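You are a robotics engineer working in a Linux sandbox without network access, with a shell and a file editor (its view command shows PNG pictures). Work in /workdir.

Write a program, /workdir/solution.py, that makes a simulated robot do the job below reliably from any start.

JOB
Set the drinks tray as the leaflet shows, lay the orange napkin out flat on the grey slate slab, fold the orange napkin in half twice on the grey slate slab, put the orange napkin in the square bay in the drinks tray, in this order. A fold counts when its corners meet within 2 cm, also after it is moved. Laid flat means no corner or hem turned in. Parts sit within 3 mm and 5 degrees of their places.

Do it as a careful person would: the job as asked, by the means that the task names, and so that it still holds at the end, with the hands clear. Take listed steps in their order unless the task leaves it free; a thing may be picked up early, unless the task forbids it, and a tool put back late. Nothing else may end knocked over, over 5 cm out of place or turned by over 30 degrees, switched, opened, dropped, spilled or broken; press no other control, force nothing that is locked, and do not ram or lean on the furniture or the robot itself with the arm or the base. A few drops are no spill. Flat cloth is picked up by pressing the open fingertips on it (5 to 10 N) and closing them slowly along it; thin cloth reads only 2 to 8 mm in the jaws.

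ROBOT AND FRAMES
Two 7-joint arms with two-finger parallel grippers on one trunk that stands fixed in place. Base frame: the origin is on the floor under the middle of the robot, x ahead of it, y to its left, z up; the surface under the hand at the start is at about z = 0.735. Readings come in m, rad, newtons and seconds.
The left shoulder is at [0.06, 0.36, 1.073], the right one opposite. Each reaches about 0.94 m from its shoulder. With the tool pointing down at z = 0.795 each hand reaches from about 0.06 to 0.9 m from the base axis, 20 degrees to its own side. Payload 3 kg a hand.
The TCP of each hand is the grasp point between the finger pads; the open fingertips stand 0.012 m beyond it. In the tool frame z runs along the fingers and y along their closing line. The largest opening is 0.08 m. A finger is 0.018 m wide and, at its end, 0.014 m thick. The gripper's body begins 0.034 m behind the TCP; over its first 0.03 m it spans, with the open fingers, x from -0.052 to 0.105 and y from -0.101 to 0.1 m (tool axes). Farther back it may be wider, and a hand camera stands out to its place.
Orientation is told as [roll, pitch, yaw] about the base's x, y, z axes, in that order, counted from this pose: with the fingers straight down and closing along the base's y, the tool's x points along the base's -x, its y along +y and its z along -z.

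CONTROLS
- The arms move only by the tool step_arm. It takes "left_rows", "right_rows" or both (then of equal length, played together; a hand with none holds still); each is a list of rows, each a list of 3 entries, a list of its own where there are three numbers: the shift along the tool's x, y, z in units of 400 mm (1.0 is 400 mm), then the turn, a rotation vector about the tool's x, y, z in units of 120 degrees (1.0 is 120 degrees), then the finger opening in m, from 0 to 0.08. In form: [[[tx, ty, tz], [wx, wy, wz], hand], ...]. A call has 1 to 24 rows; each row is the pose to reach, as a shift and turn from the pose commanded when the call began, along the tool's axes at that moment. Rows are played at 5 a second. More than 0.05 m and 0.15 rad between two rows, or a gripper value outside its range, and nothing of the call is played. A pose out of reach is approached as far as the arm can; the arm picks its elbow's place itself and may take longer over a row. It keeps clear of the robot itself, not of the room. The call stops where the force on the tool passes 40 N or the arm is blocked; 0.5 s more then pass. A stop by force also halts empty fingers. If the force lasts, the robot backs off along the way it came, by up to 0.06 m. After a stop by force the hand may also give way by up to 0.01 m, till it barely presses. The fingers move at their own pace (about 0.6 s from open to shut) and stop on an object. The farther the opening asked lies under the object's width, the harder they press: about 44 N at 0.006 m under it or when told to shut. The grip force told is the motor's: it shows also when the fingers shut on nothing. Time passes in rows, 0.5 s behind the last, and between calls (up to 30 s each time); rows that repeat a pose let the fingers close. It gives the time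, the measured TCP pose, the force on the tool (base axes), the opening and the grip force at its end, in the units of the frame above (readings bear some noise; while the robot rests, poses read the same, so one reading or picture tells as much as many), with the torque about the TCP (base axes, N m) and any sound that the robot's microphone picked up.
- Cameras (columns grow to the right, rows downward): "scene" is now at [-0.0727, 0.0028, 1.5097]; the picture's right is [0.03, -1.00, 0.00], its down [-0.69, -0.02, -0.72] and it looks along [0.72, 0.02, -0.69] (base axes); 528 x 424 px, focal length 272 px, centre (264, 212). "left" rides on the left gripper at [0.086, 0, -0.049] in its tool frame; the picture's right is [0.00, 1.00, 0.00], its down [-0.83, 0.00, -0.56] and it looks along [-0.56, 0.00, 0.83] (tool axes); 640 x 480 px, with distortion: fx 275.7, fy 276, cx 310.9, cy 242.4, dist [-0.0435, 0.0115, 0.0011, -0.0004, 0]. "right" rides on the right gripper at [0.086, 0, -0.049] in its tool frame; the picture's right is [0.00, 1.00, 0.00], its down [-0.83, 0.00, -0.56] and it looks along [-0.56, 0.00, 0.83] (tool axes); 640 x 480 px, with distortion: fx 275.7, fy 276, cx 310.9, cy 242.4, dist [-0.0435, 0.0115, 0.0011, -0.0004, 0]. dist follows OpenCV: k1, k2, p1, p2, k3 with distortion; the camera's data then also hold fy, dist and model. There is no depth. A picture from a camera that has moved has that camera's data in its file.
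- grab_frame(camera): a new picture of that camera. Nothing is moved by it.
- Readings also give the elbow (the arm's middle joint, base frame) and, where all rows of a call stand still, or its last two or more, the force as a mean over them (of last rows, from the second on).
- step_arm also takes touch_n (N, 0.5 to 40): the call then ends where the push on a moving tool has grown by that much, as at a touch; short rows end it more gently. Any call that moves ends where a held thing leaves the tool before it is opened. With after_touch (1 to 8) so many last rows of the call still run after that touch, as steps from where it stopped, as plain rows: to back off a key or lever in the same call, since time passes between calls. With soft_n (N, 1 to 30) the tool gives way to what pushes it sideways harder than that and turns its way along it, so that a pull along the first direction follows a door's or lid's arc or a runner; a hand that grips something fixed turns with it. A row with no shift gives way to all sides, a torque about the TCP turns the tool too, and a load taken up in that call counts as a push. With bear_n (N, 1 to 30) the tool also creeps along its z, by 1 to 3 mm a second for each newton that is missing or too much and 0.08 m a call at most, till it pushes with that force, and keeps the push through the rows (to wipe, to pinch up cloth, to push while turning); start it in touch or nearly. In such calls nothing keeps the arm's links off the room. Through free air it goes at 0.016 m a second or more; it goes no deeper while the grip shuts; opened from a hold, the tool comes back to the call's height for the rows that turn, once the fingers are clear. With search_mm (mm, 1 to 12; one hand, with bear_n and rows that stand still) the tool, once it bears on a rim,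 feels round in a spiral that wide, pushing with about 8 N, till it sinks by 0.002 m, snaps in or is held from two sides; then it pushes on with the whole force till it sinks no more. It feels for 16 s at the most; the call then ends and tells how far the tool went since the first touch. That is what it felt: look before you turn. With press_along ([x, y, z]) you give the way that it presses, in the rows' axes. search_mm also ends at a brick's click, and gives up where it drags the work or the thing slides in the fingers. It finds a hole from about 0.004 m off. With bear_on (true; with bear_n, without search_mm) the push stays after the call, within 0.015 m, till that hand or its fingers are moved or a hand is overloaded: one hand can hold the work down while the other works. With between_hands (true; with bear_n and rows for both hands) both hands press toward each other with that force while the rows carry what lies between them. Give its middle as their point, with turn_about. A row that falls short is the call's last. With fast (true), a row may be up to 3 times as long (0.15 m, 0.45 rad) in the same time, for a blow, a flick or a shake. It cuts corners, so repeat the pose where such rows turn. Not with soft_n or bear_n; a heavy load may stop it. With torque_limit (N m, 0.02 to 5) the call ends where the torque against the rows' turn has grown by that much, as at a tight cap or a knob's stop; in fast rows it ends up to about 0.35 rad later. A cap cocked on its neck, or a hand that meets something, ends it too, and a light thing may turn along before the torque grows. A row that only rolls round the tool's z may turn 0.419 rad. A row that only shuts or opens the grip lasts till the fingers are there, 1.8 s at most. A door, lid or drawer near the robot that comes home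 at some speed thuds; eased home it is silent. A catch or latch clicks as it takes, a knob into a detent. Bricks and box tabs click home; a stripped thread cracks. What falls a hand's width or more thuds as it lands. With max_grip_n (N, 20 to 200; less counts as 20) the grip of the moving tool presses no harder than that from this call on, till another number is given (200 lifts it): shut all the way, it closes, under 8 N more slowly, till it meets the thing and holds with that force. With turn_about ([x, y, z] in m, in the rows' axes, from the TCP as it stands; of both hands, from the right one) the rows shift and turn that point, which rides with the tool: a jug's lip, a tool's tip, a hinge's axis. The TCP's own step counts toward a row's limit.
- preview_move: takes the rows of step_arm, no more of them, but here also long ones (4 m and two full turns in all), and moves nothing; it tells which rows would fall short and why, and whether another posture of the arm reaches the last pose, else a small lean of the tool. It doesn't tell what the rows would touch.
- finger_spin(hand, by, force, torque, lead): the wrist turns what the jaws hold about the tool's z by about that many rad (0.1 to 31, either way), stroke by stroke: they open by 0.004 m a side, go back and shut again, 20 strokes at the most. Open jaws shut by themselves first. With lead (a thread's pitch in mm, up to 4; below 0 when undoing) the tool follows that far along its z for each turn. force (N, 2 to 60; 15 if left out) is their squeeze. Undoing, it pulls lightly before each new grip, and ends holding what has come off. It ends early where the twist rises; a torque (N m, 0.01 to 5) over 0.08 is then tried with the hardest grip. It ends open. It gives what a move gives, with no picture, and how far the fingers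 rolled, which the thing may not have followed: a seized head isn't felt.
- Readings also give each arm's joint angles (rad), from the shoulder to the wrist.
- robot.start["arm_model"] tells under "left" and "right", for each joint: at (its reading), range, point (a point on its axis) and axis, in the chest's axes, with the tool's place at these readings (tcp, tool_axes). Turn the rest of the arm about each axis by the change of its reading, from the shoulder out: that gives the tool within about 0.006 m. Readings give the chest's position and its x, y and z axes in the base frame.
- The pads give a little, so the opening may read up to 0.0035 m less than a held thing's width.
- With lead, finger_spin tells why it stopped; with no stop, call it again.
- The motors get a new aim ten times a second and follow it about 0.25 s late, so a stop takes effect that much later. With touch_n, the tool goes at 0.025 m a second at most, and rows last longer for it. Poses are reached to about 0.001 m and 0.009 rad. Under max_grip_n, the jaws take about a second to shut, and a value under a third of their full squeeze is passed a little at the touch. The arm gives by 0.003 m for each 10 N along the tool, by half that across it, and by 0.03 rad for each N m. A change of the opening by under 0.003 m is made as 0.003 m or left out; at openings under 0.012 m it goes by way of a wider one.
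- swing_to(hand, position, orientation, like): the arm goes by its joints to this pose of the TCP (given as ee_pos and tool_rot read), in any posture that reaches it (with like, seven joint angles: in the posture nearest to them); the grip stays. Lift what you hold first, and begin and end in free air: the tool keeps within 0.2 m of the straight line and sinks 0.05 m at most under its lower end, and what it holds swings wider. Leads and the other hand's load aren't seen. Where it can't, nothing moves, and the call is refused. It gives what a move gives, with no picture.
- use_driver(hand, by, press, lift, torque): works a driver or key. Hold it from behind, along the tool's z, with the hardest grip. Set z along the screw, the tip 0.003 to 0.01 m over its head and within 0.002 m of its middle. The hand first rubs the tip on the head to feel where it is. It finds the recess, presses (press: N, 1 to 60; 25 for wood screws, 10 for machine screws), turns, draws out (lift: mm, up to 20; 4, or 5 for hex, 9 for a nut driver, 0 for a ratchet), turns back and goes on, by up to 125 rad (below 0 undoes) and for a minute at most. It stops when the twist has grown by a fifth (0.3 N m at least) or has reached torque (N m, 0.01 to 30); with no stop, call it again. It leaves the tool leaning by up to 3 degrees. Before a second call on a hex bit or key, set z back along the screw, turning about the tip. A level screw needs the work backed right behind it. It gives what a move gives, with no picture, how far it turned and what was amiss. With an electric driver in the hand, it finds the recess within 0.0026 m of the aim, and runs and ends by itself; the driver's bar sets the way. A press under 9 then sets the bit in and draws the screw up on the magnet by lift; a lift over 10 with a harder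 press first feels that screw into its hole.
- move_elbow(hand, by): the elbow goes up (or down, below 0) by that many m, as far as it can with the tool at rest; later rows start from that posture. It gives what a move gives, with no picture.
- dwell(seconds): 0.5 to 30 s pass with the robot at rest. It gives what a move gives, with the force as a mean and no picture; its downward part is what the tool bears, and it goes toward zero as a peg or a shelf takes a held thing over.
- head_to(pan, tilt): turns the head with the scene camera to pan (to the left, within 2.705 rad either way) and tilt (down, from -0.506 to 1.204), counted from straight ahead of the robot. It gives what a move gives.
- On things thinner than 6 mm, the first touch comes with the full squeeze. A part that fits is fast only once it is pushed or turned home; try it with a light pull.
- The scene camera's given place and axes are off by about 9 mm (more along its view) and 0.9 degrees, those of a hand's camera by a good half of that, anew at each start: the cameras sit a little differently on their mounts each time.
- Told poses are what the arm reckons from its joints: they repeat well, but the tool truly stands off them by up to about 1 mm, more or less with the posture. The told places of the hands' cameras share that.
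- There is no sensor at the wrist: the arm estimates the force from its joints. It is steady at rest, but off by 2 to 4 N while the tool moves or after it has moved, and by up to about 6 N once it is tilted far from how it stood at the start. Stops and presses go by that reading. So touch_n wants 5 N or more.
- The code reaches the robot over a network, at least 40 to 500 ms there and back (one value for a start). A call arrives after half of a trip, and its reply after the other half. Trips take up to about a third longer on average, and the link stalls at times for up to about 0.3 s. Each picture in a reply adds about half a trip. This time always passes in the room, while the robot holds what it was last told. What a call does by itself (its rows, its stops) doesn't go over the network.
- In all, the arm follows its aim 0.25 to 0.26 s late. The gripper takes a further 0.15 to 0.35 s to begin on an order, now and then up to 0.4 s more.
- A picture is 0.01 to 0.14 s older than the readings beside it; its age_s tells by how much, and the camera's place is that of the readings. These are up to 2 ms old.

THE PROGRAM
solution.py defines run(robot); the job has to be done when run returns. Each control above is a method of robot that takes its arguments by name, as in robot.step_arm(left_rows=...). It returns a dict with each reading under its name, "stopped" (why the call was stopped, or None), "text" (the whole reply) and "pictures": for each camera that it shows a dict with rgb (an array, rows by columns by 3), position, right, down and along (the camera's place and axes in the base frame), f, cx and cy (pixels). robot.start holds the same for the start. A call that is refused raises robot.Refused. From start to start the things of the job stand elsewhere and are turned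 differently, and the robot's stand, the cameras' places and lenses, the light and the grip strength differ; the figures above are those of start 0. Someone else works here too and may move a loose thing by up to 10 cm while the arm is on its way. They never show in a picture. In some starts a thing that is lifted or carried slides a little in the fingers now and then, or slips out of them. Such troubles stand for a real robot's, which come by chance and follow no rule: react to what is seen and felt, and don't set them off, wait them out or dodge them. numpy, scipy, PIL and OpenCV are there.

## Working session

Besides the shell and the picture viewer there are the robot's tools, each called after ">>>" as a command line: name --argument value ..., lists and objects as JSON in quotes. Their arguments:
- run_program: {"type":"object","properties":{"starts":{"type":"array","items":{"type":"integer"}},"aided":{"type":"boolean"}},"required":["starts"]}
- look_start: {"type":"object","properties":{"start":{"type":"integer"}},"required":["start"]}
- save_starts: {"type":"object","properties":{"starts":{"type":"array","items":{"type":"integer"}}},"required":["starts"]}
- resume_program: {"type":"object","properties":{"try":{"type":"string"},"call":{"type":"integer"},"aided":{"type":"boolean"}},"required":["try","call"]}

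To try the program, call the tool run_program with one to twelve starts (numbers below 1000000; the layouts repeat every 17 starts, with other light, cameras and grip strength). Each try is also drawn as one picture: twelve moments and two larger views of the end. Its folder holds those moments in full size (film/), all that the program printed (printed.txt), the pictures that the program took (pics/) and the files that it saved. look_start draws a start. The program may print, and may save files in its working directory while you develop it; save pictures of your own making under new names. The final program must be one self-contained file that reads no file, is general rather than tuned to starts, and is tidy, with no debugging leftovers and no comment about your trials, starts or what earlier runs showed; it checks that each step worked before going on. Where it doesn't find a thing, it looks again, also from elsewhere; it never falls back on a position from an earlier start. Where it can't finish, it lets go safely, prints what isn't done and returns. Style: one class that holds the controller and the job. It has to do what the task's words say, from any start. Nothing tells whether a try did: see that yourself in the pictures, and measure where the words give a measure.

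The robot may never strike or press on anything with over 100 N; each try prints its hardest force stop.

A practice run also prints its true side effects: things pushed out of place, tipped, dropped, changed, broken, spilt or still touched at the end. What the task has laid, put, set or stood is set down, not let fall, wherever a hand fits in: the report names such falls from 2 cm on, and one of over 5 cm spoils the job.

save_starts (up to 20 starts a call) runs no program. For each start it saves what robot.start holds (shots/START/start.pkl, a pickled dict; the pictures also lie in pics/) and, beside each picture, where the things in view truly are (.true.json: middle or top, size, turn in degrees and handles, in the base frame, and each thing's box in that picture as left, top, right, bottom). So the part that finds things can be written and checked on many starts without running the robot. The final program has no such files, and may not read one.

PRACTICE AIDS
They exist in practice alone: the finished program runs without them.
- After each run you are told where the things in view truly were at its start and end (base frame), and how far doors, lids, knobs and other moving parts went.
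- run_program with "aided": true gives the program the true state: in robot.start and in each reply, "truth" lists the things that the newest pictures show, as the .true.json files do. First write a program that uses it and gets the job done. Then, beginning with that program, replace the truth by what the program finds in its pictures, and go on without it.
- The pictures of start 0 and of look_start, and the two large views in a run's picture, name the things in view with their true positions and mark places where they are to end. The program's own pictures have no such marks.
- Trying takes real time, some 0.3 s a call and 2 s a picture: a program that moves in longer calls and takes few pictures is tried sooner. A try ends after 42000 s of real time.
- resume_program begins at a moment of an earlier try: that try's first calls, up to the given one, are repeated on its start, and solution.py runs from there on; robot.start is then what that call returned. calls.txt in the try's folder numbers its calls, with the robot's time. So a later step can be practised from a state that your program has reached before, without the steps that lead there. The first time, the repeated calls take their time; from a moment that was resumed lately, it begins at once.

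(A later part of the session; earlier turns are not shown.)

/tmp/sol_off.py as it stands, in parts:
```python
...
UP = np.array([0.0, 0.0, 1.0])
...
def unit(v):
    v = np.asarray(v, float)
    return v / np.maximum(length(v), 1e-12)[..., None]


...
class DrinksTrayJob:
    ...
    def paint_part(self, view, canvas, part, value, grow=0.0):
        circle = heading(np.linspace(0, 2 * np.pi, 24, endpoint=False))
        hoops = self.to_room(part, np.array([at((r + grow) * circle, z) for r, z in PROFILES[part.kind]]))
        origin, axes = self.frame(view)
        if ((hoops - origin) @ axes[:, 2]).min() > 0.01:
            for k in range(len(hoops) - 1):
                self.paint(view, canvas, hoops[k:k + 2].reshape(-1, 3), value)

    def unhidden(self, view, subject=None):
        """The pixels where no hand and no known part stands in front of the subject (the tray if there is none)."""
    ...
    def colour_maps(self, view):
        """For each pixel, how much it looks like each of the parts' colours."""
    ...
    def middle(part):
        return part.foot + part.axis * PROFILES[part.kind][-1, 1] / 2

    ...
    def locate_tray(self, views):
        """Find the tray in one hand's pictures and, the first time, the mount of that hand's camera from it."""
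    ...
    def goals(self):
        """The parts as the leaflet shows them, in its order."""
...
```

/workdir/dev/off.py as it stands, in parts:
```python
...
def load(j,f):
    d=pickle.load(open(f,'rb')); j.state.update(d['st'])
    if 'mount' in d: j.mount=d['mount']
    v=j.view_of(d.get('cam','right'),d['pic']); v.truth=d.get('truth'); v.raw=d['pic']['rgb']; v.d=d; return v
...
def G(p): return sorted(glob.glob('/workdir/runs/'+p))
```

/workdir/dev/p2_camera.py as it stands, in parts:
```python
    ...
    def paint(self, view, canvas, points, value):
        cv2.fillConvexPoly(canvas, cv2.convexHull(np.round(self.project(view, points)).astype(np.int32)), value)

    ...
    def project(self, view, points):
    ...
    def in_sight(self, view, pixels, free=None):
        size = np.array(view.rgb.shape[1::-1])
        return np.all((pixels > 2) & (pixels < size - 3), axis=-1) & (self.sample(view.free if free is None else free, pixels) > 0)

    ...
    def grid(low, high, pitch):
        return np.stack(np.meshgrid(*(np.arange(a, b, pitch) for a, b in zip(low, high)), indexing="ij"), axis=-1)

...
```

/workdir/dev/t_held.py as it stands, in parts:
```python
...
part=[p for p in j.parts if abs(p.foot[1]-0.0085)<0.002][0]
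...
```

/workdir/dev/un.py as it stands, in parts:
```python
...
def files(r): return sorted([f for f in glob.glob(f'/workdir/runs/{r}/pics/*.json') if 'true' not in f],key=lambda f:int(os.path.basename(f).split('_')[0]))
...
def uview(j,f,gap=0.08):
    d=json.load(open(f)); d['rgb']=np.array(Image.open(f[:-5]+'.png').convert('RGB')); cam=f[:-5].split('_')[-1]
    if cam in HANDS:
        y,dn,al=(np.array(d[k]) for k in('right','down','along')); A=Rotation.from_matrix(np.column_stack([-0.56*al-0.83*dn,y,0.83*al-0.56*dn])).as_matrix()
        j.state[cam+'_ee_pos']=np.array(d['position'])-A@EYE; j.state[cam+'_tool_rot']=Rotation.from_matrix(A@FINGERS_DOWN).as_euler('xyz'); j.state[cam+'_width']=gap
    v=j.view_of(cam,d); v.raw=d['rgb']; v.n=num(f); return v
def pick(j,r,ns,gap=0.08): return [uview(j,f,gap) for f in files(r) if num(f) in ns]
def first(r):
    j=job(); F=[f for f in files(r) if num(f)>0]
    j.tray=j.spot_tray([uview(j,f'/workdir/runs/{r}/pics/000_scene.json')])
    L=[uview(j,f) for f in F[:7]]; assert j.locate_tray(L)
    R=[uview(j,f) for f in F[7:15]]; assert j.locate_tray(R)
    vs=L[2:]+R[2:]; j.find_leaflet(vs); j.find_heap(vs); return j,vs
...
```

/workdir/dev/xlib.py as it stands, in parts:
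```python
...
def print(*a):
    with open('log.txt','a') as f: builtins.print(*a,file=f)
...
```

```bash
cd /workdir; python3 dev/t_held.py 2>&1 | cut -c1-60 | head -7; cat > dev/t_spill.py <<'EOF'
exec(open('/workdir/dev/un.py').read())
from multiprocessing import Pool
cv2.setNumThreads(1)
def spill(self,view,part):
    body,round_it=np.zeros((2,*view.free.shape),view.free.dtype)
    self.paint_part(view,body,part,1,0.003)
    self.paint(view,round_it,part.foot+0.024*UP+0.028*unit(self.grid((-2,-2,-2),(3,3,3),1).reshape(-1,3)),1)
    colour=(self.colour_maps(view)['amber']>0.5)&(view.free>0)
    body=body>0
    return colour[(round_it>0)&~body].sum()/max(body.sum(),1), colour[body].sum()/max(body.sum(),1)
def f(r):
    j,vs=first(r); F=files(r)
    # the last survey: last 5 left + 6 right tour pictures before the first top view
    S=[i for i in range(20,len(F)-11) if all('left' in x for x in F[i:i+5]) and all('right' in x for x in F[i+5:i+11]) and abs(json.load(open(F[i+10]))['position'][2]-json.load(open(F[17]))['position'][2])<0.003]
    if not S: return r,None
    vs=[uview(j,x) for x in F[S[-1]:S[-1]+11]]; j.locate_tray(vs[:5]); j.parts=j.goals(); g=j.parts[1]
    vs=[v for v in vs if j.in_sight(v,j.project(v,j.middle(g)[None]),j.unhidden(v,g))[0]]
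    if r.endswith('208'): vs+=pick(j,r,[106,108])+pick(j,r,[100],.037)
    return r,' '.join('%.2f/%.2f'%spill(j,v,g) for v in vs)
with Pool(2) as p:
    for r in p.imap(f,[os.path.basename(x) for x in G('063_*')+G('058_*')]): print(*r)
EOF
sed -n 1,95p dev/p2_camera.py | grep -n "def paint" -A8; time OMP_NUM_THREADS=1 python3 dev/t_spill.py
```

```text
56 foot [ 0.8462 -0.1994  0.7682] 25.7 6s
62 foot [ 0.8541 -0.1948  0.7698] 30.1 0s
64 foot [ 0.8499 -0.2002  0.7688] 28.5 0s
70 foot [ 0.8596 -0.2001  0.7643] 30.7 0s
72 foot [ 0.8591 -0.2085  0.7758] 33.5 7s
78 foot [ 0.8772 -0.2087  0.7743] 44.3 0s
80 foot [0.535  0.044  0.7857] 43.3 0s
33:    def paint(self, view, canvas, points, value):
34-        cv2.fillConvexPoly(canvas, cv2.convexHull(np.round(self.project(view, points)).astype(np.int32)), value)
35-
36-    def frame(self, view):
37-        """The camera's place and axes with the error of its mount taken out."""
38-        mount = self.mount[view.camera]
39-        return view.origin + view.axes @ mount[:3], turned(view.axes, mount[3:])
40-
41-    def project(self, view, points):
063_start202 0.00/0.47 0.00/0.43 0.00/0.49 0.01/0.45 0.00/0.40 0.00/0.58
063_start203 0.00/0.30 0.00/0.42 0.00/0.30 0.00/0.51 0.00/0.40 0.00/0.55 0.00/0.50
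063_start204 0.02/0.48 0.00/0.38 0.00/0.65 0.09/0.62 0.03/0.60 0.18/0.60 0.00/0.61
063_start205 0.00/0.40 0.00/0.40 0.00/0.28 0.00/0.45 0.00/0.31 0.00/0.41 0.00/0.48
063_start206 0.00/0.39 0.03/0.54 0.00/0.45 0.00/0.58 0.04/0.58 0.05/0.51 0.15/0.64 0.00/0.37
063_start207 0.03/0.44 0.00/0.44 0.00/0.48 0.01/0.45 0.00/0.49
063_start208 0.00/0.49 0.00/0.47 0.03/0.48 0.00/0.52 0.01/0.45 0.01/0.55 0.08/0.60 0.07/0.49 0.07/0.45 0.07/0.48
063_start209 0.04/0.52 0.00/0.42 0.00/0.65 0.05/0.55 0.05/0.57 0.00/0.57
063_start210 0.04/0.51 0.00/0.42 0.00/0.59 0.08/0.62 0.06/0.52 0.04/0.59 0.00/0.50
063_start211 0.00/0.52 0.00/0.35 0.00/0.61 0.00/0.53 0.00/0.52
063_start212 0.02/0.44 0.00/0.30 0.00/0.59 0.00/0.45 0.00/0.27 0.00/0.47
063_start213 0.03/0.61 0.00/0.39 0.00/0.57 0.06/0.51 0.04/0.58 0.05/0.61 0.00/0.53
058_start190 0.02/0.38 0.00/0.46 0.00/0.44 0.00/0.52
058_start191 0.00/0.48 0.00/0.39 0.00/0.43 0.00/0.46 0.00/0.51 0.00/0.53 0.00/0.56
058_start192 0.01/0.56 0.00/0.35 0.00/0.59 0.03/0.48 0.02/0.56 0.06/0.64 0.00/0.50
058_start193 0.04/0.53 0.00/0.28 0.00/0.65 0.06/0.52 0.05/0.55 0.01/0.60 0.00/0.48
058_start194 0.00/0.44 0.00/0.32 0.00/0.46 0.00/0.49 0.01/0.55 0.01/0.50 0.00/0.51
058_start195 0.01/0.46 0.00/0.32 0.00/0.54 0.00/0.48 0.00/0.53
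058_start196 0.02/0.50 0.00/0.42 0.00/0.54 0.06/0.45 0.00/0.39 0.00/0.51
058_start197 0.01/0.50 0.00/0.36 0.00/0.54 0.02/0.41 0.00/0.55
058_start198 0.00/0.49 0.00/0.30 0.00/0.53 0.00/0.53 0.01/0.40 0.00/0.46 0.00/0.56
058_start199 0.00/0.00 0.00/0.00 0.08/0.02 0.00/0.00 0.02/0.00 0.00/0.00 0.00/0.00 0.00/0.00
058_start200 0.02/0.59 0.01/0.60 0.00/0.55 0.03/0.60 0.07/0.62 0.00/0.55
058_start201 0.00/0.48 0.00/0.41 0.00/0.47 0.00/0.48 0.00/0.38 0.00/0.48 0.00/0.48
real	1m8.323s
user	2m12.259s
sys	0m1.054s
```

```bash
cd /workdir && ls dev | head -200 | tr '\n' ' ' && echo && ls runs | tr '\n' ' ' && echo && find runs -type f | wc -l && du -sh runs && wc -l dev/p*.py
```

```text
058_start199.pk 058_start200.pk ba.pkl bak034 bak035 bak037 bak041 bak049 bak050 bak051 bak052 bak058 bak063 base0.py build.sh cal.pkl crop.py cv.py ed.py final051.py final052.py final058.py final063.py fl.py gaps.py ik.py jt.py lay.py lc.sh lf.sh lg.sh lint.py lp.py lq.py ls.py mock.py mont.py off.py old_xf_comb.py old_xf_face.py old_xf_scoop.py p0_head.py p1_motion.py p2_camera.py p3_trayvision.py p4_partvision.py p5_plan.py p6_tray.py p7_clothvision.py p8_cloth.py p9_fold.py pv.py queue.txt smoke.sh t_208.py t_apex.py t_ba.py t_cal.py t_chk.py t_corner.py t_dec.py t_det.py t_droop.py t_edge.py t_f2.py t_free.py t_glare.py t_glass.py t_glass2.py t_grip.py t_grip2.py t_handle.py t_hang.py t_held.py t_held2.py t_held3.py t_lane.py t_mask.py t_moved.py t_off.py t_prof.py t_reach.py t_room.py t_s1.py t_sc.py t_sheet.py t_skim.py t_spill.py t_spot.py t_stand.py t_stow.py t_take.py t_tip.py t_tq.py t_trace.py t_tum.py t_un.py t_un2.py t_un3.py t_var.py t_w.py t_wipe.py tail.py un.py x1.py x10.py x11.py x12.py x13.py x14.py x14b.py x15.py x16.py x17.py x19.py x2.py x20.py x21.py x22.py x23.py x24.py x25.py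 x3.py x4.py x5.py x6.py x7.py x8.py x9.py xc.py xf.py xlib.py xp.py zc.py 
002_start1 003_start0 004_start0 005_start0 005_start1 005_start3 005_start4 006_start0 006_start1 006_start10 006_start12 006_start13 006_start19 006_start24 006_start28 006_start3 006_start5 006_start6 006_start9 007_start0 007_start1 007_start9 008_start12 008_start14 008_start2 008_start5 008_start7 008_start9 009_start0 009_start11 009_start3 009_start8 010_start0 010_start10 010_start13 010_start6 011_start0 011_start12 011_start13 012_start0 012_start1 012_start10 012_start12 012_start9 013_start1 014_start1 015_start1 016_start1 017_start0 017_start1 017_start12 017_start3 017_start6 018_start0 018_start1 018_start12 018_start3 018_start6 019_start0 019_start1 019_start12 019_start3 019_start6 020_start15 020_start17 020_start20 020_start22 020_start23 020_start29 020_start36 020_start42 021_start0 022_start3 023_start3 024_start3 025_start3 026_start3 027_start3 028_start3 029_start3 030_start3 031_start3 032_start3 033_start3 034_start3 036_start3 044_start138 045_start138 046_start138 047_start138 048_start138 049_start142 049_start143 049_start144 049_start145 049_start146 049_start147 049_start148 049_start149 049_start150 049_start151 049_start152 049_start153 050_start154 050_start155 050_start156 050_start157 050_start158 050_start159 050_start160 050_start161 050_start162 050_start163 050_start164 050_start165 051_start166 051_start167 051_start168 051_start169 051_start170 051_start171 051_start172 051_start173 051_start174 051_start175 051_start176 051_start177 052_start178 052_start179 052_start180 052_start181 052_start182 052_start183 052_start184 052_start185 052_start186 052_start187 052_start188 052_start189 053_start147 054_start147 055_start147 056_start181 057_start181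 058_start190 058_start191 058_start192 058_start193 058_start194 058_start195 058_start196 058_start197 058_start198 058_start199 058_start200 058_start201 059_start199 060_start199 061_start199 062_start200 063_start202 063_start203 063_start204 063_start205 063_start206 063_start207 063_start208 063_start209 063_start210 063_start211 063_start212 063_start213 
10928
3.9G	runs
   181 dev/p0_head.py
    80 dev/p1_motion.py
    95 dev/p2_camera.py
    99 dev/p3_trayvision.py
   259 dev/p4_partvision.py
   143 dev/p5_plan.py
   456 dev/p6_tray.py
   130 dev/p7_clothvision.py
   438 dev/p8_cloth.py
   246 dev/p9_fold.py
    10 dev/pv.py
  2137 total
```

```bash
cd /workdir && cat dev/p6_tray.py
```

```text
    # ----------------------------------------------------------- taking stock

    def tour(self, hand):
        """Pictures of the tray and the table round it from this hand's side."""
        self.make_room_for(hand)
        views = []
        for x, y, z, yaw, pitch in TOURS[hand] if self.mount[hand].any() else CLOSE_LOOKS[hand] + TOURS[hand]:
            self.travel(hand, (x, self.tray[1] + y, z + 0.08 * bool(self.held[hand])), attitude(yaw, pitch), None if self.held[hand] else 0.08)
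            views.append(self.look(hand))
        return views

    def locate_tray(self, views):
        """Find the tray in one hand's pictures and, the first time, the mount of that hand's camera from it."""
        hand = views[0].camera
        mount = self.mount[hand]
        calibrate = None if mount.any() else hand
        rough = self.spot_tray(views, None if calibrate else self.tray)
        flipped = np.append(self.on_tray(2 * BAY_MIDDLE, rough), rough[2] + np.pi)
        fits = []
        for guess in (self.tray, rough, flipped) if calibrate else (self.tray, rough):
            self.tray, self.mount[hand] = guess, mount
            self.follow_tray()
            fits.append((np.median(self.fit_tray(views, (18, 10, 5), calibrate)), self.tray, self.mount[hand]))
        _, self.tray, self.mount[hand] = max(fits, key=lambda fit: fit[0])
        for view in views:
            self.mask_fingers(view)
        found = np.median(self.fit_tray(views, (3, 2), calibrate)) > 0.5
        self.follow_tray()
        if not found:
            self.mount[hand] = mount
        elif calibrate:
            self.balance_colours(views)
        return found

    def find_tray(self, hand):
        """The pictures of a tour that shows the tray; the head looks for it anew if a tour does not."""
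        for _ in range(3):
            views = self.tour(hand)
            if self.locate_tray(views):
                return views[-len(TOURS[hand]):]
            self.park(hand)
            self.tray = self.spot_tray([self.look("scene")])
            self.follow_tray()
        raise Unfinished("the tray is not found")

    def tray_stays(self, view, least):
        """Correct the tray's pose from a picture; False if too few of its edges are where they were."""
        before = self.tray
        if self.fit_tray([view], (6, 3, 2))[0] < least:
            self.tray = before
            return False
        self.follow_tray()
        return True

    def survey(self):
        """Find the tray, the leaflet, the parts that sit in their places and the loose ones."""
        self.parts = [part for part in self.parts if part.seat is not None]
        views = self.find_tray("left") + self.find_tray("right")
        self.find_leaflet(views)
        self.find_heap(views)
        seated = [goal for goal in self.goals() if self.sits_well(views, goal)]
        self.parts = [goal for goal in self.goals() if any(top.seat == goal.seat and top.foot[2] >= goal.foot[2] for top in seated)]
        for kind in COUNTS:
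            if self.missing(kind):
                self.parts += self.detect(views, kind, self.missing(kind))
        for kind in BLOBS:
            for point in self.blobs(views, kind, self.missing(kind) + 2) if self.missing(kind) else ():
                part = self.fit_tumbled(self.inspect(point), kind, point)
                least = 0.33 if np.any(length((self.heap - point)[:, :2]) < 0.02) else 0.15
                new = all(length(self.middle(part) - self.middle(other)) > 0.02 for other in self.of_kind(kind))
                if new and part.quality > 0.5 and part.quality * part.vote > least:
                    self.parts.append(part)
                if not self.missing(kind):
                    break

    def missing(self, kind):
        return COUNTS[kind] - len(self.of_kind(kind))

    def of_kind(self, kind):
        return [part for part in self.parts if part.kind == kind]

    def follow_tray(self):
        for part in self.parts:
            if part.seat is not None:
                part.foot[:2] = self.on_tray(part.seat)

    # ---------------------------------------------------------- choosing grips

    @staticmethod
    def grip_poses(part, pitches, yaws):
        """The tool's poses for grips on the part with these angles to its axis."""
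        pitches, yaws = (angles.ravel() for angles in np.meshgrid(pitches, yaws, indexing="ij"))
        slant = np.minimum(np.abs(pitches), 1.3)
        heights = GRIPS[part.kind][0] + 0.012 * np.cos(slant) + 0.009 * np.sin(slant)
        axes = rotation(swing(UP, part.axis)) @ Rotation.from_euler("yz", np.c_[pitches, yaws]).as_matrix() @ FINGERS_DOWN
        short = 0.004 * ramp(slant, 0.4, 0.7)
        return part.foot + (heights - short * np.cos(slant))[:, None] * part.axis - short[:, None] * axes[..., 2], axes

    def grip_costs(self, hand, part, positions, axes):
        """For each of the tool's poses, how cramped and awkward that grip on the part is."""
        opening = GRIPS[part.kind][1] + (0.016 if part.seat is None else 0.008)
        lean, twist = self.lean_and_twist(hand, positions, axes)
        twist = np.abs(twist - self.easy_yaw(hand, positions))
        spare = np.minimum(self.spare_reach(hand, positions, axes), self.spare_reach(hand, positions + 0.06 * UP, axes))
        tips = positions[:, 2] - np.abs(axes[:, 2]) @ [0.009, opening / 2 + 0.014, 0.012]
        possible = (spare > 0.003) & (spare < 0.5) & (twist < 2.7) & (length(lean) < 1.3)
        possible &= (tips > self.surface_points(part)[:, 2].min() + 0.001) & (SIDE[hand] * positions[:, 1] > -0.24)
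        costs = np.full(len(positions), np.inf)
        if possible.any():
            room = self.clearance(hand, positions[possible], axes[possible], opening, self.obstacles(part))
            grazing_view = ramp((axes @ GAZE)[:, 2], -0.8, -0.45)
            awkward = 0.8 * length(lean) ** 2 + 0.5 * grazing_view + 0.4 * ramp(spare, 0.02, 0.0) + 0.3 * ramp(twist, 2.3, 2.7) + 0.02 * twist
            costs[possible] = 8 * np.exp(-room / 0.005) + awkward[possible]
        return costs

    def plan_move(self, part, goal, known):
        """The cheapest hand, pitch and yaws to take the part and put it at the goal."""
        plans = []
        for hand in HANDS:
            for end in (part, goal):
                if (hand, id(end)) not in known:
                    known[hand, id(end)] = self.grip_costs(hand, end, *self.grip_poses(end, PITCHES, YAWS)).reshape(len(PITCHES), -1)
            wheeling = 0.2 * np.abs(np.sin(PITCHES))[:, None, None] * wrap(YAWS[:, None] - YAWS) ** 2 * (part.axis @ goal.axis > 0.99)
            total = known[hand, id(part)][:, :, None] + known[hand, id(goal)][:, None, :] + wheeling
            pitch, take, put = np.unravel_index(total.argmin(), total.shape)
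            plans.append(SimpleNamespace(cost=1.0 + total.min(), hand=hand, part=part, goal=goal, pitch=PITCHES[pitch], take=YAWS[take], put=YAWS[put]))
        return min(plans, key=lambda plan: plan.cost)

    def halfway_spots(self, part, margin):
        """Free places in front of the tray and in its bay where the part can be put down, the roomiest first."""
        places = self.grid((0.55, self.tray[1] - 0.2), (0.82, 0.14), 0.01).reshape(-1, 2)
        inside = self.in_tray(places)
        in_bay = np.all(np.abs(inside - BAY_MIDDLE) < BAY_HALF - margin, axis=1)
        others = np.concatenate([self.heap] + [self.surface_points(other) for other in self.parts if other is not part])[:, :2]
        room = length(places[:, None] - others).min(axis=1)
        score = np.where((room > margin) & (in_bay | (np.abs(inside[:, 1]) > TRAY_HALF[1] + margin)), np.minimum(room, margin + 0.03), -1.0)
        score -= 0.05 * length(places - [0.6, 0.0])
        spots = []
        while score.max() > 0 and len(spots) < 3:
            best = score.argmax()
            spots.append(at(places[best], TRAY_FLOOR if in_bay[best] else TABLE))
            score[length(places - places[best]) < 0.08] = -1.0
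        return spots

    def plan_step(self, candidates, goal):
        """The move to the goal or, where new grips on the way are easier, the first move of that way."""
        known = {}
        direct = min((self.plan_move(part, goal, known) for part in candidates), key=lambda plan: (plan.cost - 6 * min(plan.part.foot[0], 0.66), -plan.part.axis[2]))
        part, ways = direct.part, [(direct.cost, direct)]
        if direct.cost > 3.5:
            radius, height = PROFILES[part.kind].max(axis=0)
            standing = [self.part(part.kind, spot) for spot in self.halfway_spots(part, 0.04)]
            lying = [self.part(part.kind, spot + radius * UP - axis * height / 2, axis)
                     for spot in (self.halfway_spots(part, max(0.04, height / 2 + 0.01)) if part.axis[2] < 0.8 else ())
                     for axis in at(heading(YAWS[::6]), 0.0)]
            everything, self.parts = self.parts, [other for other in self.parts if other is not part]
            onward = [(0.0, goal)]
            for stops in (standing, lying):
                may_roll = [stop.axis[2] < 0.5 and stop.foot[2] < TRAY_FLOOR + radius - 0.001 for stop in stops]
                onward += [(2 * risk + min(rest + self.plan_move(stop, then, known).cost for rest, then in onward), stop)
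                           for risk, stop in zip(may_roll, stops)]
            ways = [(rest + plan.cost, plan) for rest, stop in onward for plan in [self.plan_move(part, stop, known)]]
            self.parts = everything
        cost, plan = min(ways, key=lambda way: way[0])
        plan.total = cost
        return plan

    # --------------------------------------------------------- setting the tray

    def carried(self, hand, pose=None):
        """The held part as it is in the room when the tool has this pose."""
        position, axes = pose or self.pose(hand)
        held = self.held[hand]
        return self.part(held.kind, position + axes @ held.foot, axes @ held.axis)

    def note_held(self, hand, part):
        position, axes = self.pose(hand)
        self.held[hand] = self.part(part.kind, (part.foot - position) @ axes, part.axis @ axes)

    def see_again(self, hand, part, span, doubt=0.0):
        """Correct a loose part's place from a new picture, less so in depth where that is in doubt; False if it is not there."""
        upright = part.axis[2] > 0.95
        freedoms = SLIDING if upright else np.vstack([SLIDING, self.pivoting(part, self.middle(part), UP)])
        hidden = PROFILES["ring"][-1, 1] if part.kind == "stopper" and upright else 0.0
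        seen = self.fit_part([self.look(hand)], part, span, freedoms, hidden)
        if seen.quality > 0.45:
            ahead = unit(at(np.cross(self.pose(hand)[1][:, 1], UP), 0.0))
            part.foot, part.axis = seen.foot - doubt * upright * ((seen.foot - part.foot) @ ahead) * ahead, seen.axis
        return seen.quality > 0.45

    def take(self, plan):
        """Grip the part; False if it is not there."""
        hand, part, width = plan.hand, plan.part, GRIPS[plan.part.kind][1]

        def grip():
            return [pose[0] for pose in self.grip_poses(part, plan.pitch, plan.take)]

        self.make_room_for(hand)
        above = self.surface_points(part)[:, 2].max() + 0.03
        if self.travel(hand, at(grip()[0], above), grip()[1], width + 0.016) or not self.see_again(hand, part, 0.007):
            return False
        self.move(hand, at(grip()[0], above), grip()[1])
        self.move(hand, *grip(), step=0.005, touch_n=7)
        if self.pose(hand)[0][2] > grip()[0][2] + 0.004 or not self.see_again(hand, part, 0.004, 0.6):
            return False
        self.move(hand, *grip())
        self.fingers(hand, [width + 0.008, width + 0.002, width - 0.004, 0.0])
        if abs(self.width(hand) - width) > 0.007:
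            self.fingers(hand, [width + 0.016])
            return False
        self.parts = [other for other in self.parts if other is not part]
        self.see_again(hand, part, 0.003, 0.8)
        self.note_held(hand, part)
        return True

    def holds(self, hand):
        return self.width(hand) > GRIPS[self.held[hand].kind][1] / 2

    def skim(self, hand, position):
        """Carry a part just taken off the bare table low over it, away from the edge, as far as a straight way is free."""
        (here, axes), points, load = self.pose(hand), self.obstacles(), self.surface_points(self.carried(hand))
        if load[:, 2].min() > TABLE + 0.004 or self.held[hand].kind == "stopper":
            return None
        start, centre = here + 0.02 * UP, load.mean(axis=0)
        shifts = at(heading(YAWS[::2])[:, None] * np.arange(0.01, 0.2, 0.01)[:, None], 0.0).reshape(-1, 3)
        room = np.min([self.clearance(hand, start + shifts, np.tile(axes, (len(shifts), 1, 1)), self.width(hand), points),
                       length((centre + shifts)[:, None, :2] - points[:, :2]).min(axis=1) - length((load - centre)[:, :2]).max(),
                       self.spare_reach(hand, start + shifts, axes)], axis=0)
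        ends = start + np.vstack([np.zeros(3), shifts[np.cumprod(room.reshape(len(YAWS[::2]), -1) > 0.011, axis=1).ravel() > 0]])
        end = ends[np.argmin(length(ends - position) - 2 * np.minimum(ends[:, 0], position[0] - 0.05))]
        return self.through(hand, [(start, axes), (start, axes), (end, axes)], step=0.02)

    def bring(self, hand, position, axes):
        """Travel with the held part; False if it is lost on the way or the hand does not get there."""
        for _ in range(3):
            if self.skim(hand, position) or self.travel(hand, position, axes):
                self.fingers(hand, [0.0] * 2)
            if not self.holds(hand) or length(self.pose(hand)[0] - position) < 0.015:
                return self.holds(hand)
        return False

    def fit_slipped(self, view, part, hidden):
        """The held part fitted as slid and turned far between the pads; of poses that look alike, the least turned."""
        position, axes = view.tool
        sliding, masks = axes.T[::2] @ FLOATING, [self.unhidden(view, part)]
        pivots = np.array([axes[:, 1], unit(np.cross(axes[:, 1], part.axis))])
        guesses = [self.part(part.kind, position + turn @ (part.foot - position - slide * part.axis), turn @ part.axis)
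                   for turn in rotation(np.radians(list(itertools.product(range(-48, 49, 4), (-5, 0, 5)))) @ pivots)
                   for slide in np.arange(-0.016, 0.033, 0.008)]
        guesses = [self.shift_onto_edges([view], masks, guess, 0.005, sliding, hidden) for guess in guesses]
        fits = [self.fit_part([view], guess, 0.002, np.vstack([sliding, self.pivoting(guess, position, pivots[0])]), hidden)
                for guess in sorted(guesses, key=lambda guess: -guess.quality)[:40]]
        fits.append(self.fit_part([view], part, 0.003, FLOATING, hidden))
        for reach in (4, 3, 2, 2):
            fits = [self.snap_to_edges([view], masks, fit, reach, np.vstack([FLOATING, *(self.pivoting(fit, position, p) for p in pivots)]), hidden)
                    for fit in fits]
        return max(fits, key=lambda fit: fit.quality - 0.5 * length(fit.axis - part.axis))

    def check_held(self, view, hidden=0.0):
        """Follow the held part if it has clearly slid or turned between the pads; False if it is not clear how it hangs."""
        part, (position, axes) = self.carried(view.camera), view.tool
        freedoms = np.vstack([axes.T[::2] @ FLOATING, self.pivoting(part, position, axes[:, 1])])
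        still = self.fit_part([view], part, 0.0005, axes.T[1:2] @ FLOATING, hidden)
        moved = max((self.fit_part([view], part, span, freedoms, hidden) for span in (0.003, 0.007, 0.012)), key=lambda fit: fit.quality)
        best = max(still.quality, moved.quality)
        if best < 0.6:
            slipped = self.fit_slipped(view, still, hidden)
            if slipped.quality > max(0.48, best + 0.15):
                self.note_held(view.camera, slipped)
                return True
        if moved.quality > max(0.55, still.quality + 0.2):
            self.note_held(view.camera, moved)
        return best > 0.4

    def pose_for(self, hand, goal, axes):
        """The tool's pose near these axes that brings the held part to the goal."""
        held = self.held[hand]
        axes = rotation(swing(axes @ held.axis, goal.axis)) @ axes
        return goal.foot - axes @ held.foot, axes

    def aim_at_seat(self, view, goal):
        """Correct the goal from a picture taken over it; False if the tray is not where it was."""
        self.paint_part(view, view.free, self.carried(view.camera), 0, 0.003)
        stays = self.tray_stays(view, 0.4)
        goal.foot[:2] = self.on_tray(goal.seat)
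        return stays

    def easiest_put(self, hand, goal):
        """The cost and the tool's axes of the easiest way to bring the held part, as it now hangs, to the goal."""
        position, axes = self.pose_for(hand, goal, self.pose(hand)[1])
        turns = rotation(YAWS[:, None] * goal.axis)
        costs = self.grip_costs(hand, goal, goal.foot + turns @ (position - goal.foot), turns @ axes) + 0.05 * YAWS ** 2
        return costs.min(), turns[costs.argmin()] @ axes

    def poise(self, hand, goal, axes, height):
        """Bring the held part over the goal, anew if it has slid far; gives the tool's axes, or None if it is lost or hangs badly."""
        for _ in range(4):
            position, axes = self.pose_for(hand, goal, axes)
            if not self.bring(hand, position + height * UP, axes):
                return None
            view = self.look(hand)
            if not self.check_held(view) and goal.seat is not None:
                return None
            needed = self.pose_for(hand, goal, axes)
            if length(needed[0] - position) > 0.015 or length(turn_between(axes, needed[1])) > 0.2:
                cost, axes = self.easiest_put(hand, goal)
                if cost > 6 and goal.seat is not None:
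                    return None
            elif goal.seat is None or self.aim_at_seat(view, goal):
                return axes
            else:
                self.find_tray(hand)
                goal.foot[:2] = self.on_tray(goal.seat)
                return axes if self.bring(hand, self.pose_for(hand, goal, axes)[0] + height * UP, axes) else None
        return axes if goal.seat is None else None

    def put(self, hand, goal, axes):
        """Set the held part down at the goal, with the tool near these axes; False if it is lost or does not go in."""
        depth = CLOSES[goal.kind][1] if goal.kind in CLOSES else TRAY_TOP - TRAY_FLOOR
        may_slide = PROFILES[goal.kind][-1, 1] - GRIPS[goal.kind][0]
        loose = goal.seat is None
        for attempt, reach in enumerate((4, 6, 9)):
            axes = self.poise(hand, goal, axes, depth + max(0.02, may_slide + 0.002))
            if axes is None:
                return False
            position, axes = self.pose_for(hand, goal, axes)
            for height in (0.018,) if loose else (0.005, 0.003):
                self.move(hand, position + (depth + height) * UP, axes, step=0.01)
            self.move(hand, position - (0.015 if loose else 0.006) * UP, axes, step=0.003, touch_n=6)
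            if self.holds(hand) and not loose and self.pose(hand)[0][2] > position[2] + 0.0015:
                self.feel_for_seat(hand, goal, reach)
                self.check_held(self.look(hand), depth)
            if not self.holds(hand):
                return False
            if self.middle(self.carried(hand))[2] < self.middle(goal)[2] + min(0.005, depth / 2) or (loose and attempt):
                self.let_go(hand, goal)
                return True
        return False

    def feel_for_seat(self, hand, goal, reach):
        """Search round with the held part; as long as that stays on the rim, it slides up in the fingers as they sink."""
        before = self.carried(hand)
        found = self.fingers(hand, [0.0] * 3, bear_n=8, search_mm=reach, press_along=(-UP @ self.pose(hand)[1]).tolist())
        on_rim = abs(before.foot[2] - TRAY_TOP) < 0.004 and goal.kind not in CLOSES
        if on_rim and not found and self.carried(hand).foot[2] > before.foot[2] - 0.008:
            self.note_held(hand, self.part(goal.kind, at(self.carried(hand).foot, TRAY_TOP), before.axis))

    def let_go(self, hand, part):
        self.fingers(hand, [GRIPS[part.kind][1] + 0.008] * 2)
        self.held[hand] = None
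        self.parts.append(part)
        self.move(hand, self.pose(hand)[0] + 0.04 * UP, step=0.02)

    def sits_well(self, views, part):
        depth = CLOSES[part.kind][1] if part.kind in CLOSES else TRAY_TOP - TRAY_FLOOR
        views = [view for view in views if self.in_sight(view, self.project(view, self.middle(part)[None]), self.unhidden(view, part))[0]]
        if not views or self.colour_vote(views, part) < 0.25:
            return False
        fits = [self.fit_part([view], part, 0.003, SLIDING, depth + 0.001) for view in views]
        return np.median([fit.quality for fit in fits]) > 0.55 and length(np.median([fit.foot for fit in fits], axis=0) - part.foot) < 0.0036

    def confirm(self, plan):
        """See that a part just let go sits in its place, pressing a closure home if it stands proud."""
        hand, part = plan.hand, plan.goal
        if self.sits_well([self.look(hand)], part):
            return True
        if part.kind in CLOSES:
            axes = self.pose(hand)[1]
            top = part.foot + PROFILES[part.kind][-1, 1] * UP - 0.012 * axes[:, 2]
            self.move(hand, top + 0.025 * UP, axes, 0.0)
            self.move(hand, top - 0.01 * UP, step=0.003, touch_n=15)
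            self.move(hand, top + 0.03 * UP, step=0.02)
        views = self.inspect(self.middle(part), 2)
        self.fit_tray(views)
        self.follow_tray()
        if not self.sits_well(views, part):
            part.seat = None
        return part.seat is not None

    def goals(self):
        """The parts as the leaflet shows them, in its order."""
        goals = []
        for closure, (base, depth) in CLOSES.items():
            for kind, rise in ((base, 0.0), (closure, PROFILES[base][-1, 1] - depth)):
                goals.append(self.part(kind, at(self.on_tray(SEATS[base][0]), TRAY_FLOOR + rise), seat=SEATS[base][0]))
        far_first = sorted(SEATS["glass"], key=lambda seat: seat[0] / 2 - self.on_tray(seat)[0])
        return goals + [self.part("glass", at(self.on_tray(seat), TRAY_FLOOR), seat=seat) for seat in far_first]

    def open_goals(self):
        return [goal for goal in self.goals() if all(part.seat != goal.seat for part in self.of_kind(goal.kind))]

    def seat_part(self, goal):
        """Bring a part to its seat; False if it is not found, is lost or does not sit well."""
        for _ in range(5):
            goal.foot[:2] = self.on_tray(goal.seat)
            candidates = [part for part in self.of_kind(goal.kind) if part.seat is None]
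            candidates = [part for part in candidates if np.all(np.abs(self.in_tray(part.foot)) < TRAY_HALF)] or candidates
            for part in candidates:
                if length(part.foot - goal.foot) < 0.003 and part.axis[2] > 0.995:
                    part.foot, part.axis, part.seat = goal.foot, UP, goal.seat
                    return True
            plan = self.plan_step(candidates, goal) if candidates else None
            if not plan or (plan.cost > 4.5 and self.draw_clear(plan.part)):
                return False
            if plan.total > 60:
                raise Unfinished(f"the hands cannot get at the {goal.kind}")
            if not self.take(plan):
                return False
            if not self.put(plan.hand, plan.goal, self.grip_poses(plan.goal, plan.pitch, plan.put)[1][0]):
                self.put_back(plan.hand, plan.part)
                return False
            if plan.goal is goal:
                return self.confirm(plan)
        return False

    def draw_clear(self, part):
        """Slide a fallen part away from what it has rolled against, with the fingertips astride its top; False if that is not done."""
        body, middle, radius = self.surface_points(part), self.middle(part), PROFILES[part.kind][:, 0].max()
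        others = self.obstacles(part)
        others = others[length(others[:, None] - body).min(axis=1) < 0.022]
        if part.axis[2] > 0.8 or not len(others) or body[:, 2].min() > TRAY_FLOOR + 0.005:
            return False
        spots = middle[:2] + [[0.0], [0.035]] * unit(middle[:2] - others[:, :2].mean(axis=0))
        for hand, yaw in itertools.product(sorted(HANDS, key=lambda hand: -SIDE[hand] * middle[1]), (0.0, np.pi)):
            route = [self.footing(hand, spot, [bearing(part.axis) + yaw], radius, np.ptp(body[:, 2])) for spot in spots]
            if all(axes is not None for axes in route):
                self.make_room_for(hand)
                self.travel(hand, at(middle, body[:, 2].max() + 0.03), route[0], radius)
                self.move(hand, middle, step=0.004, touch_n=6)
                self.move(hand, at(spots[1], self.pose(hand)[0][2]), step=0.004, bear_n=4, press_along=(-UP @ route[0]).tolist())
                self.move(hand, self.pose(hand)[0] + 0.04 * UP, step=0.005)
                return True
        return False

    def put_back(self, hand, part):
        """Set a part that would not go in down where that is easiest, by choice in the bay, whose walls hold it."""
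        if self.holds(hand):
            stops = [part] + [self.part(part.kind, spot) for spot in self.halfway_spots(part, 0.04)]
            ways = [(*self.easiest_put(hand, stop), stop) for stop in stops]
            _, axes, stop = min(ways, key=lambda way: way[0] + (way[2].foot[2] < TRAY_FLOOR))
            if not self.put(hand, stop, axes) and self.holds(hand):
                raise Unfinished(f"the {part.kind} cannot be set down")
        self.held[hand] = None

    def set_tray(self):
        """Fill the seats, taking stock anew after anything unforeseen and at the end."""
        self.tray = self.spot_tray([self.view_of("scene", self.robot.start["pictures"]["scene"])])
        self.survey()
        for _ in range(14):
            for goal in self.open_goals():
                if not self.seat_part(goal):
                    break
            self.survey()
            if not self.open_goals():
                return
        raise Unfinished("the tray lacks its " + ", ".join(goal.kind for goal in self.open_goals()))
```

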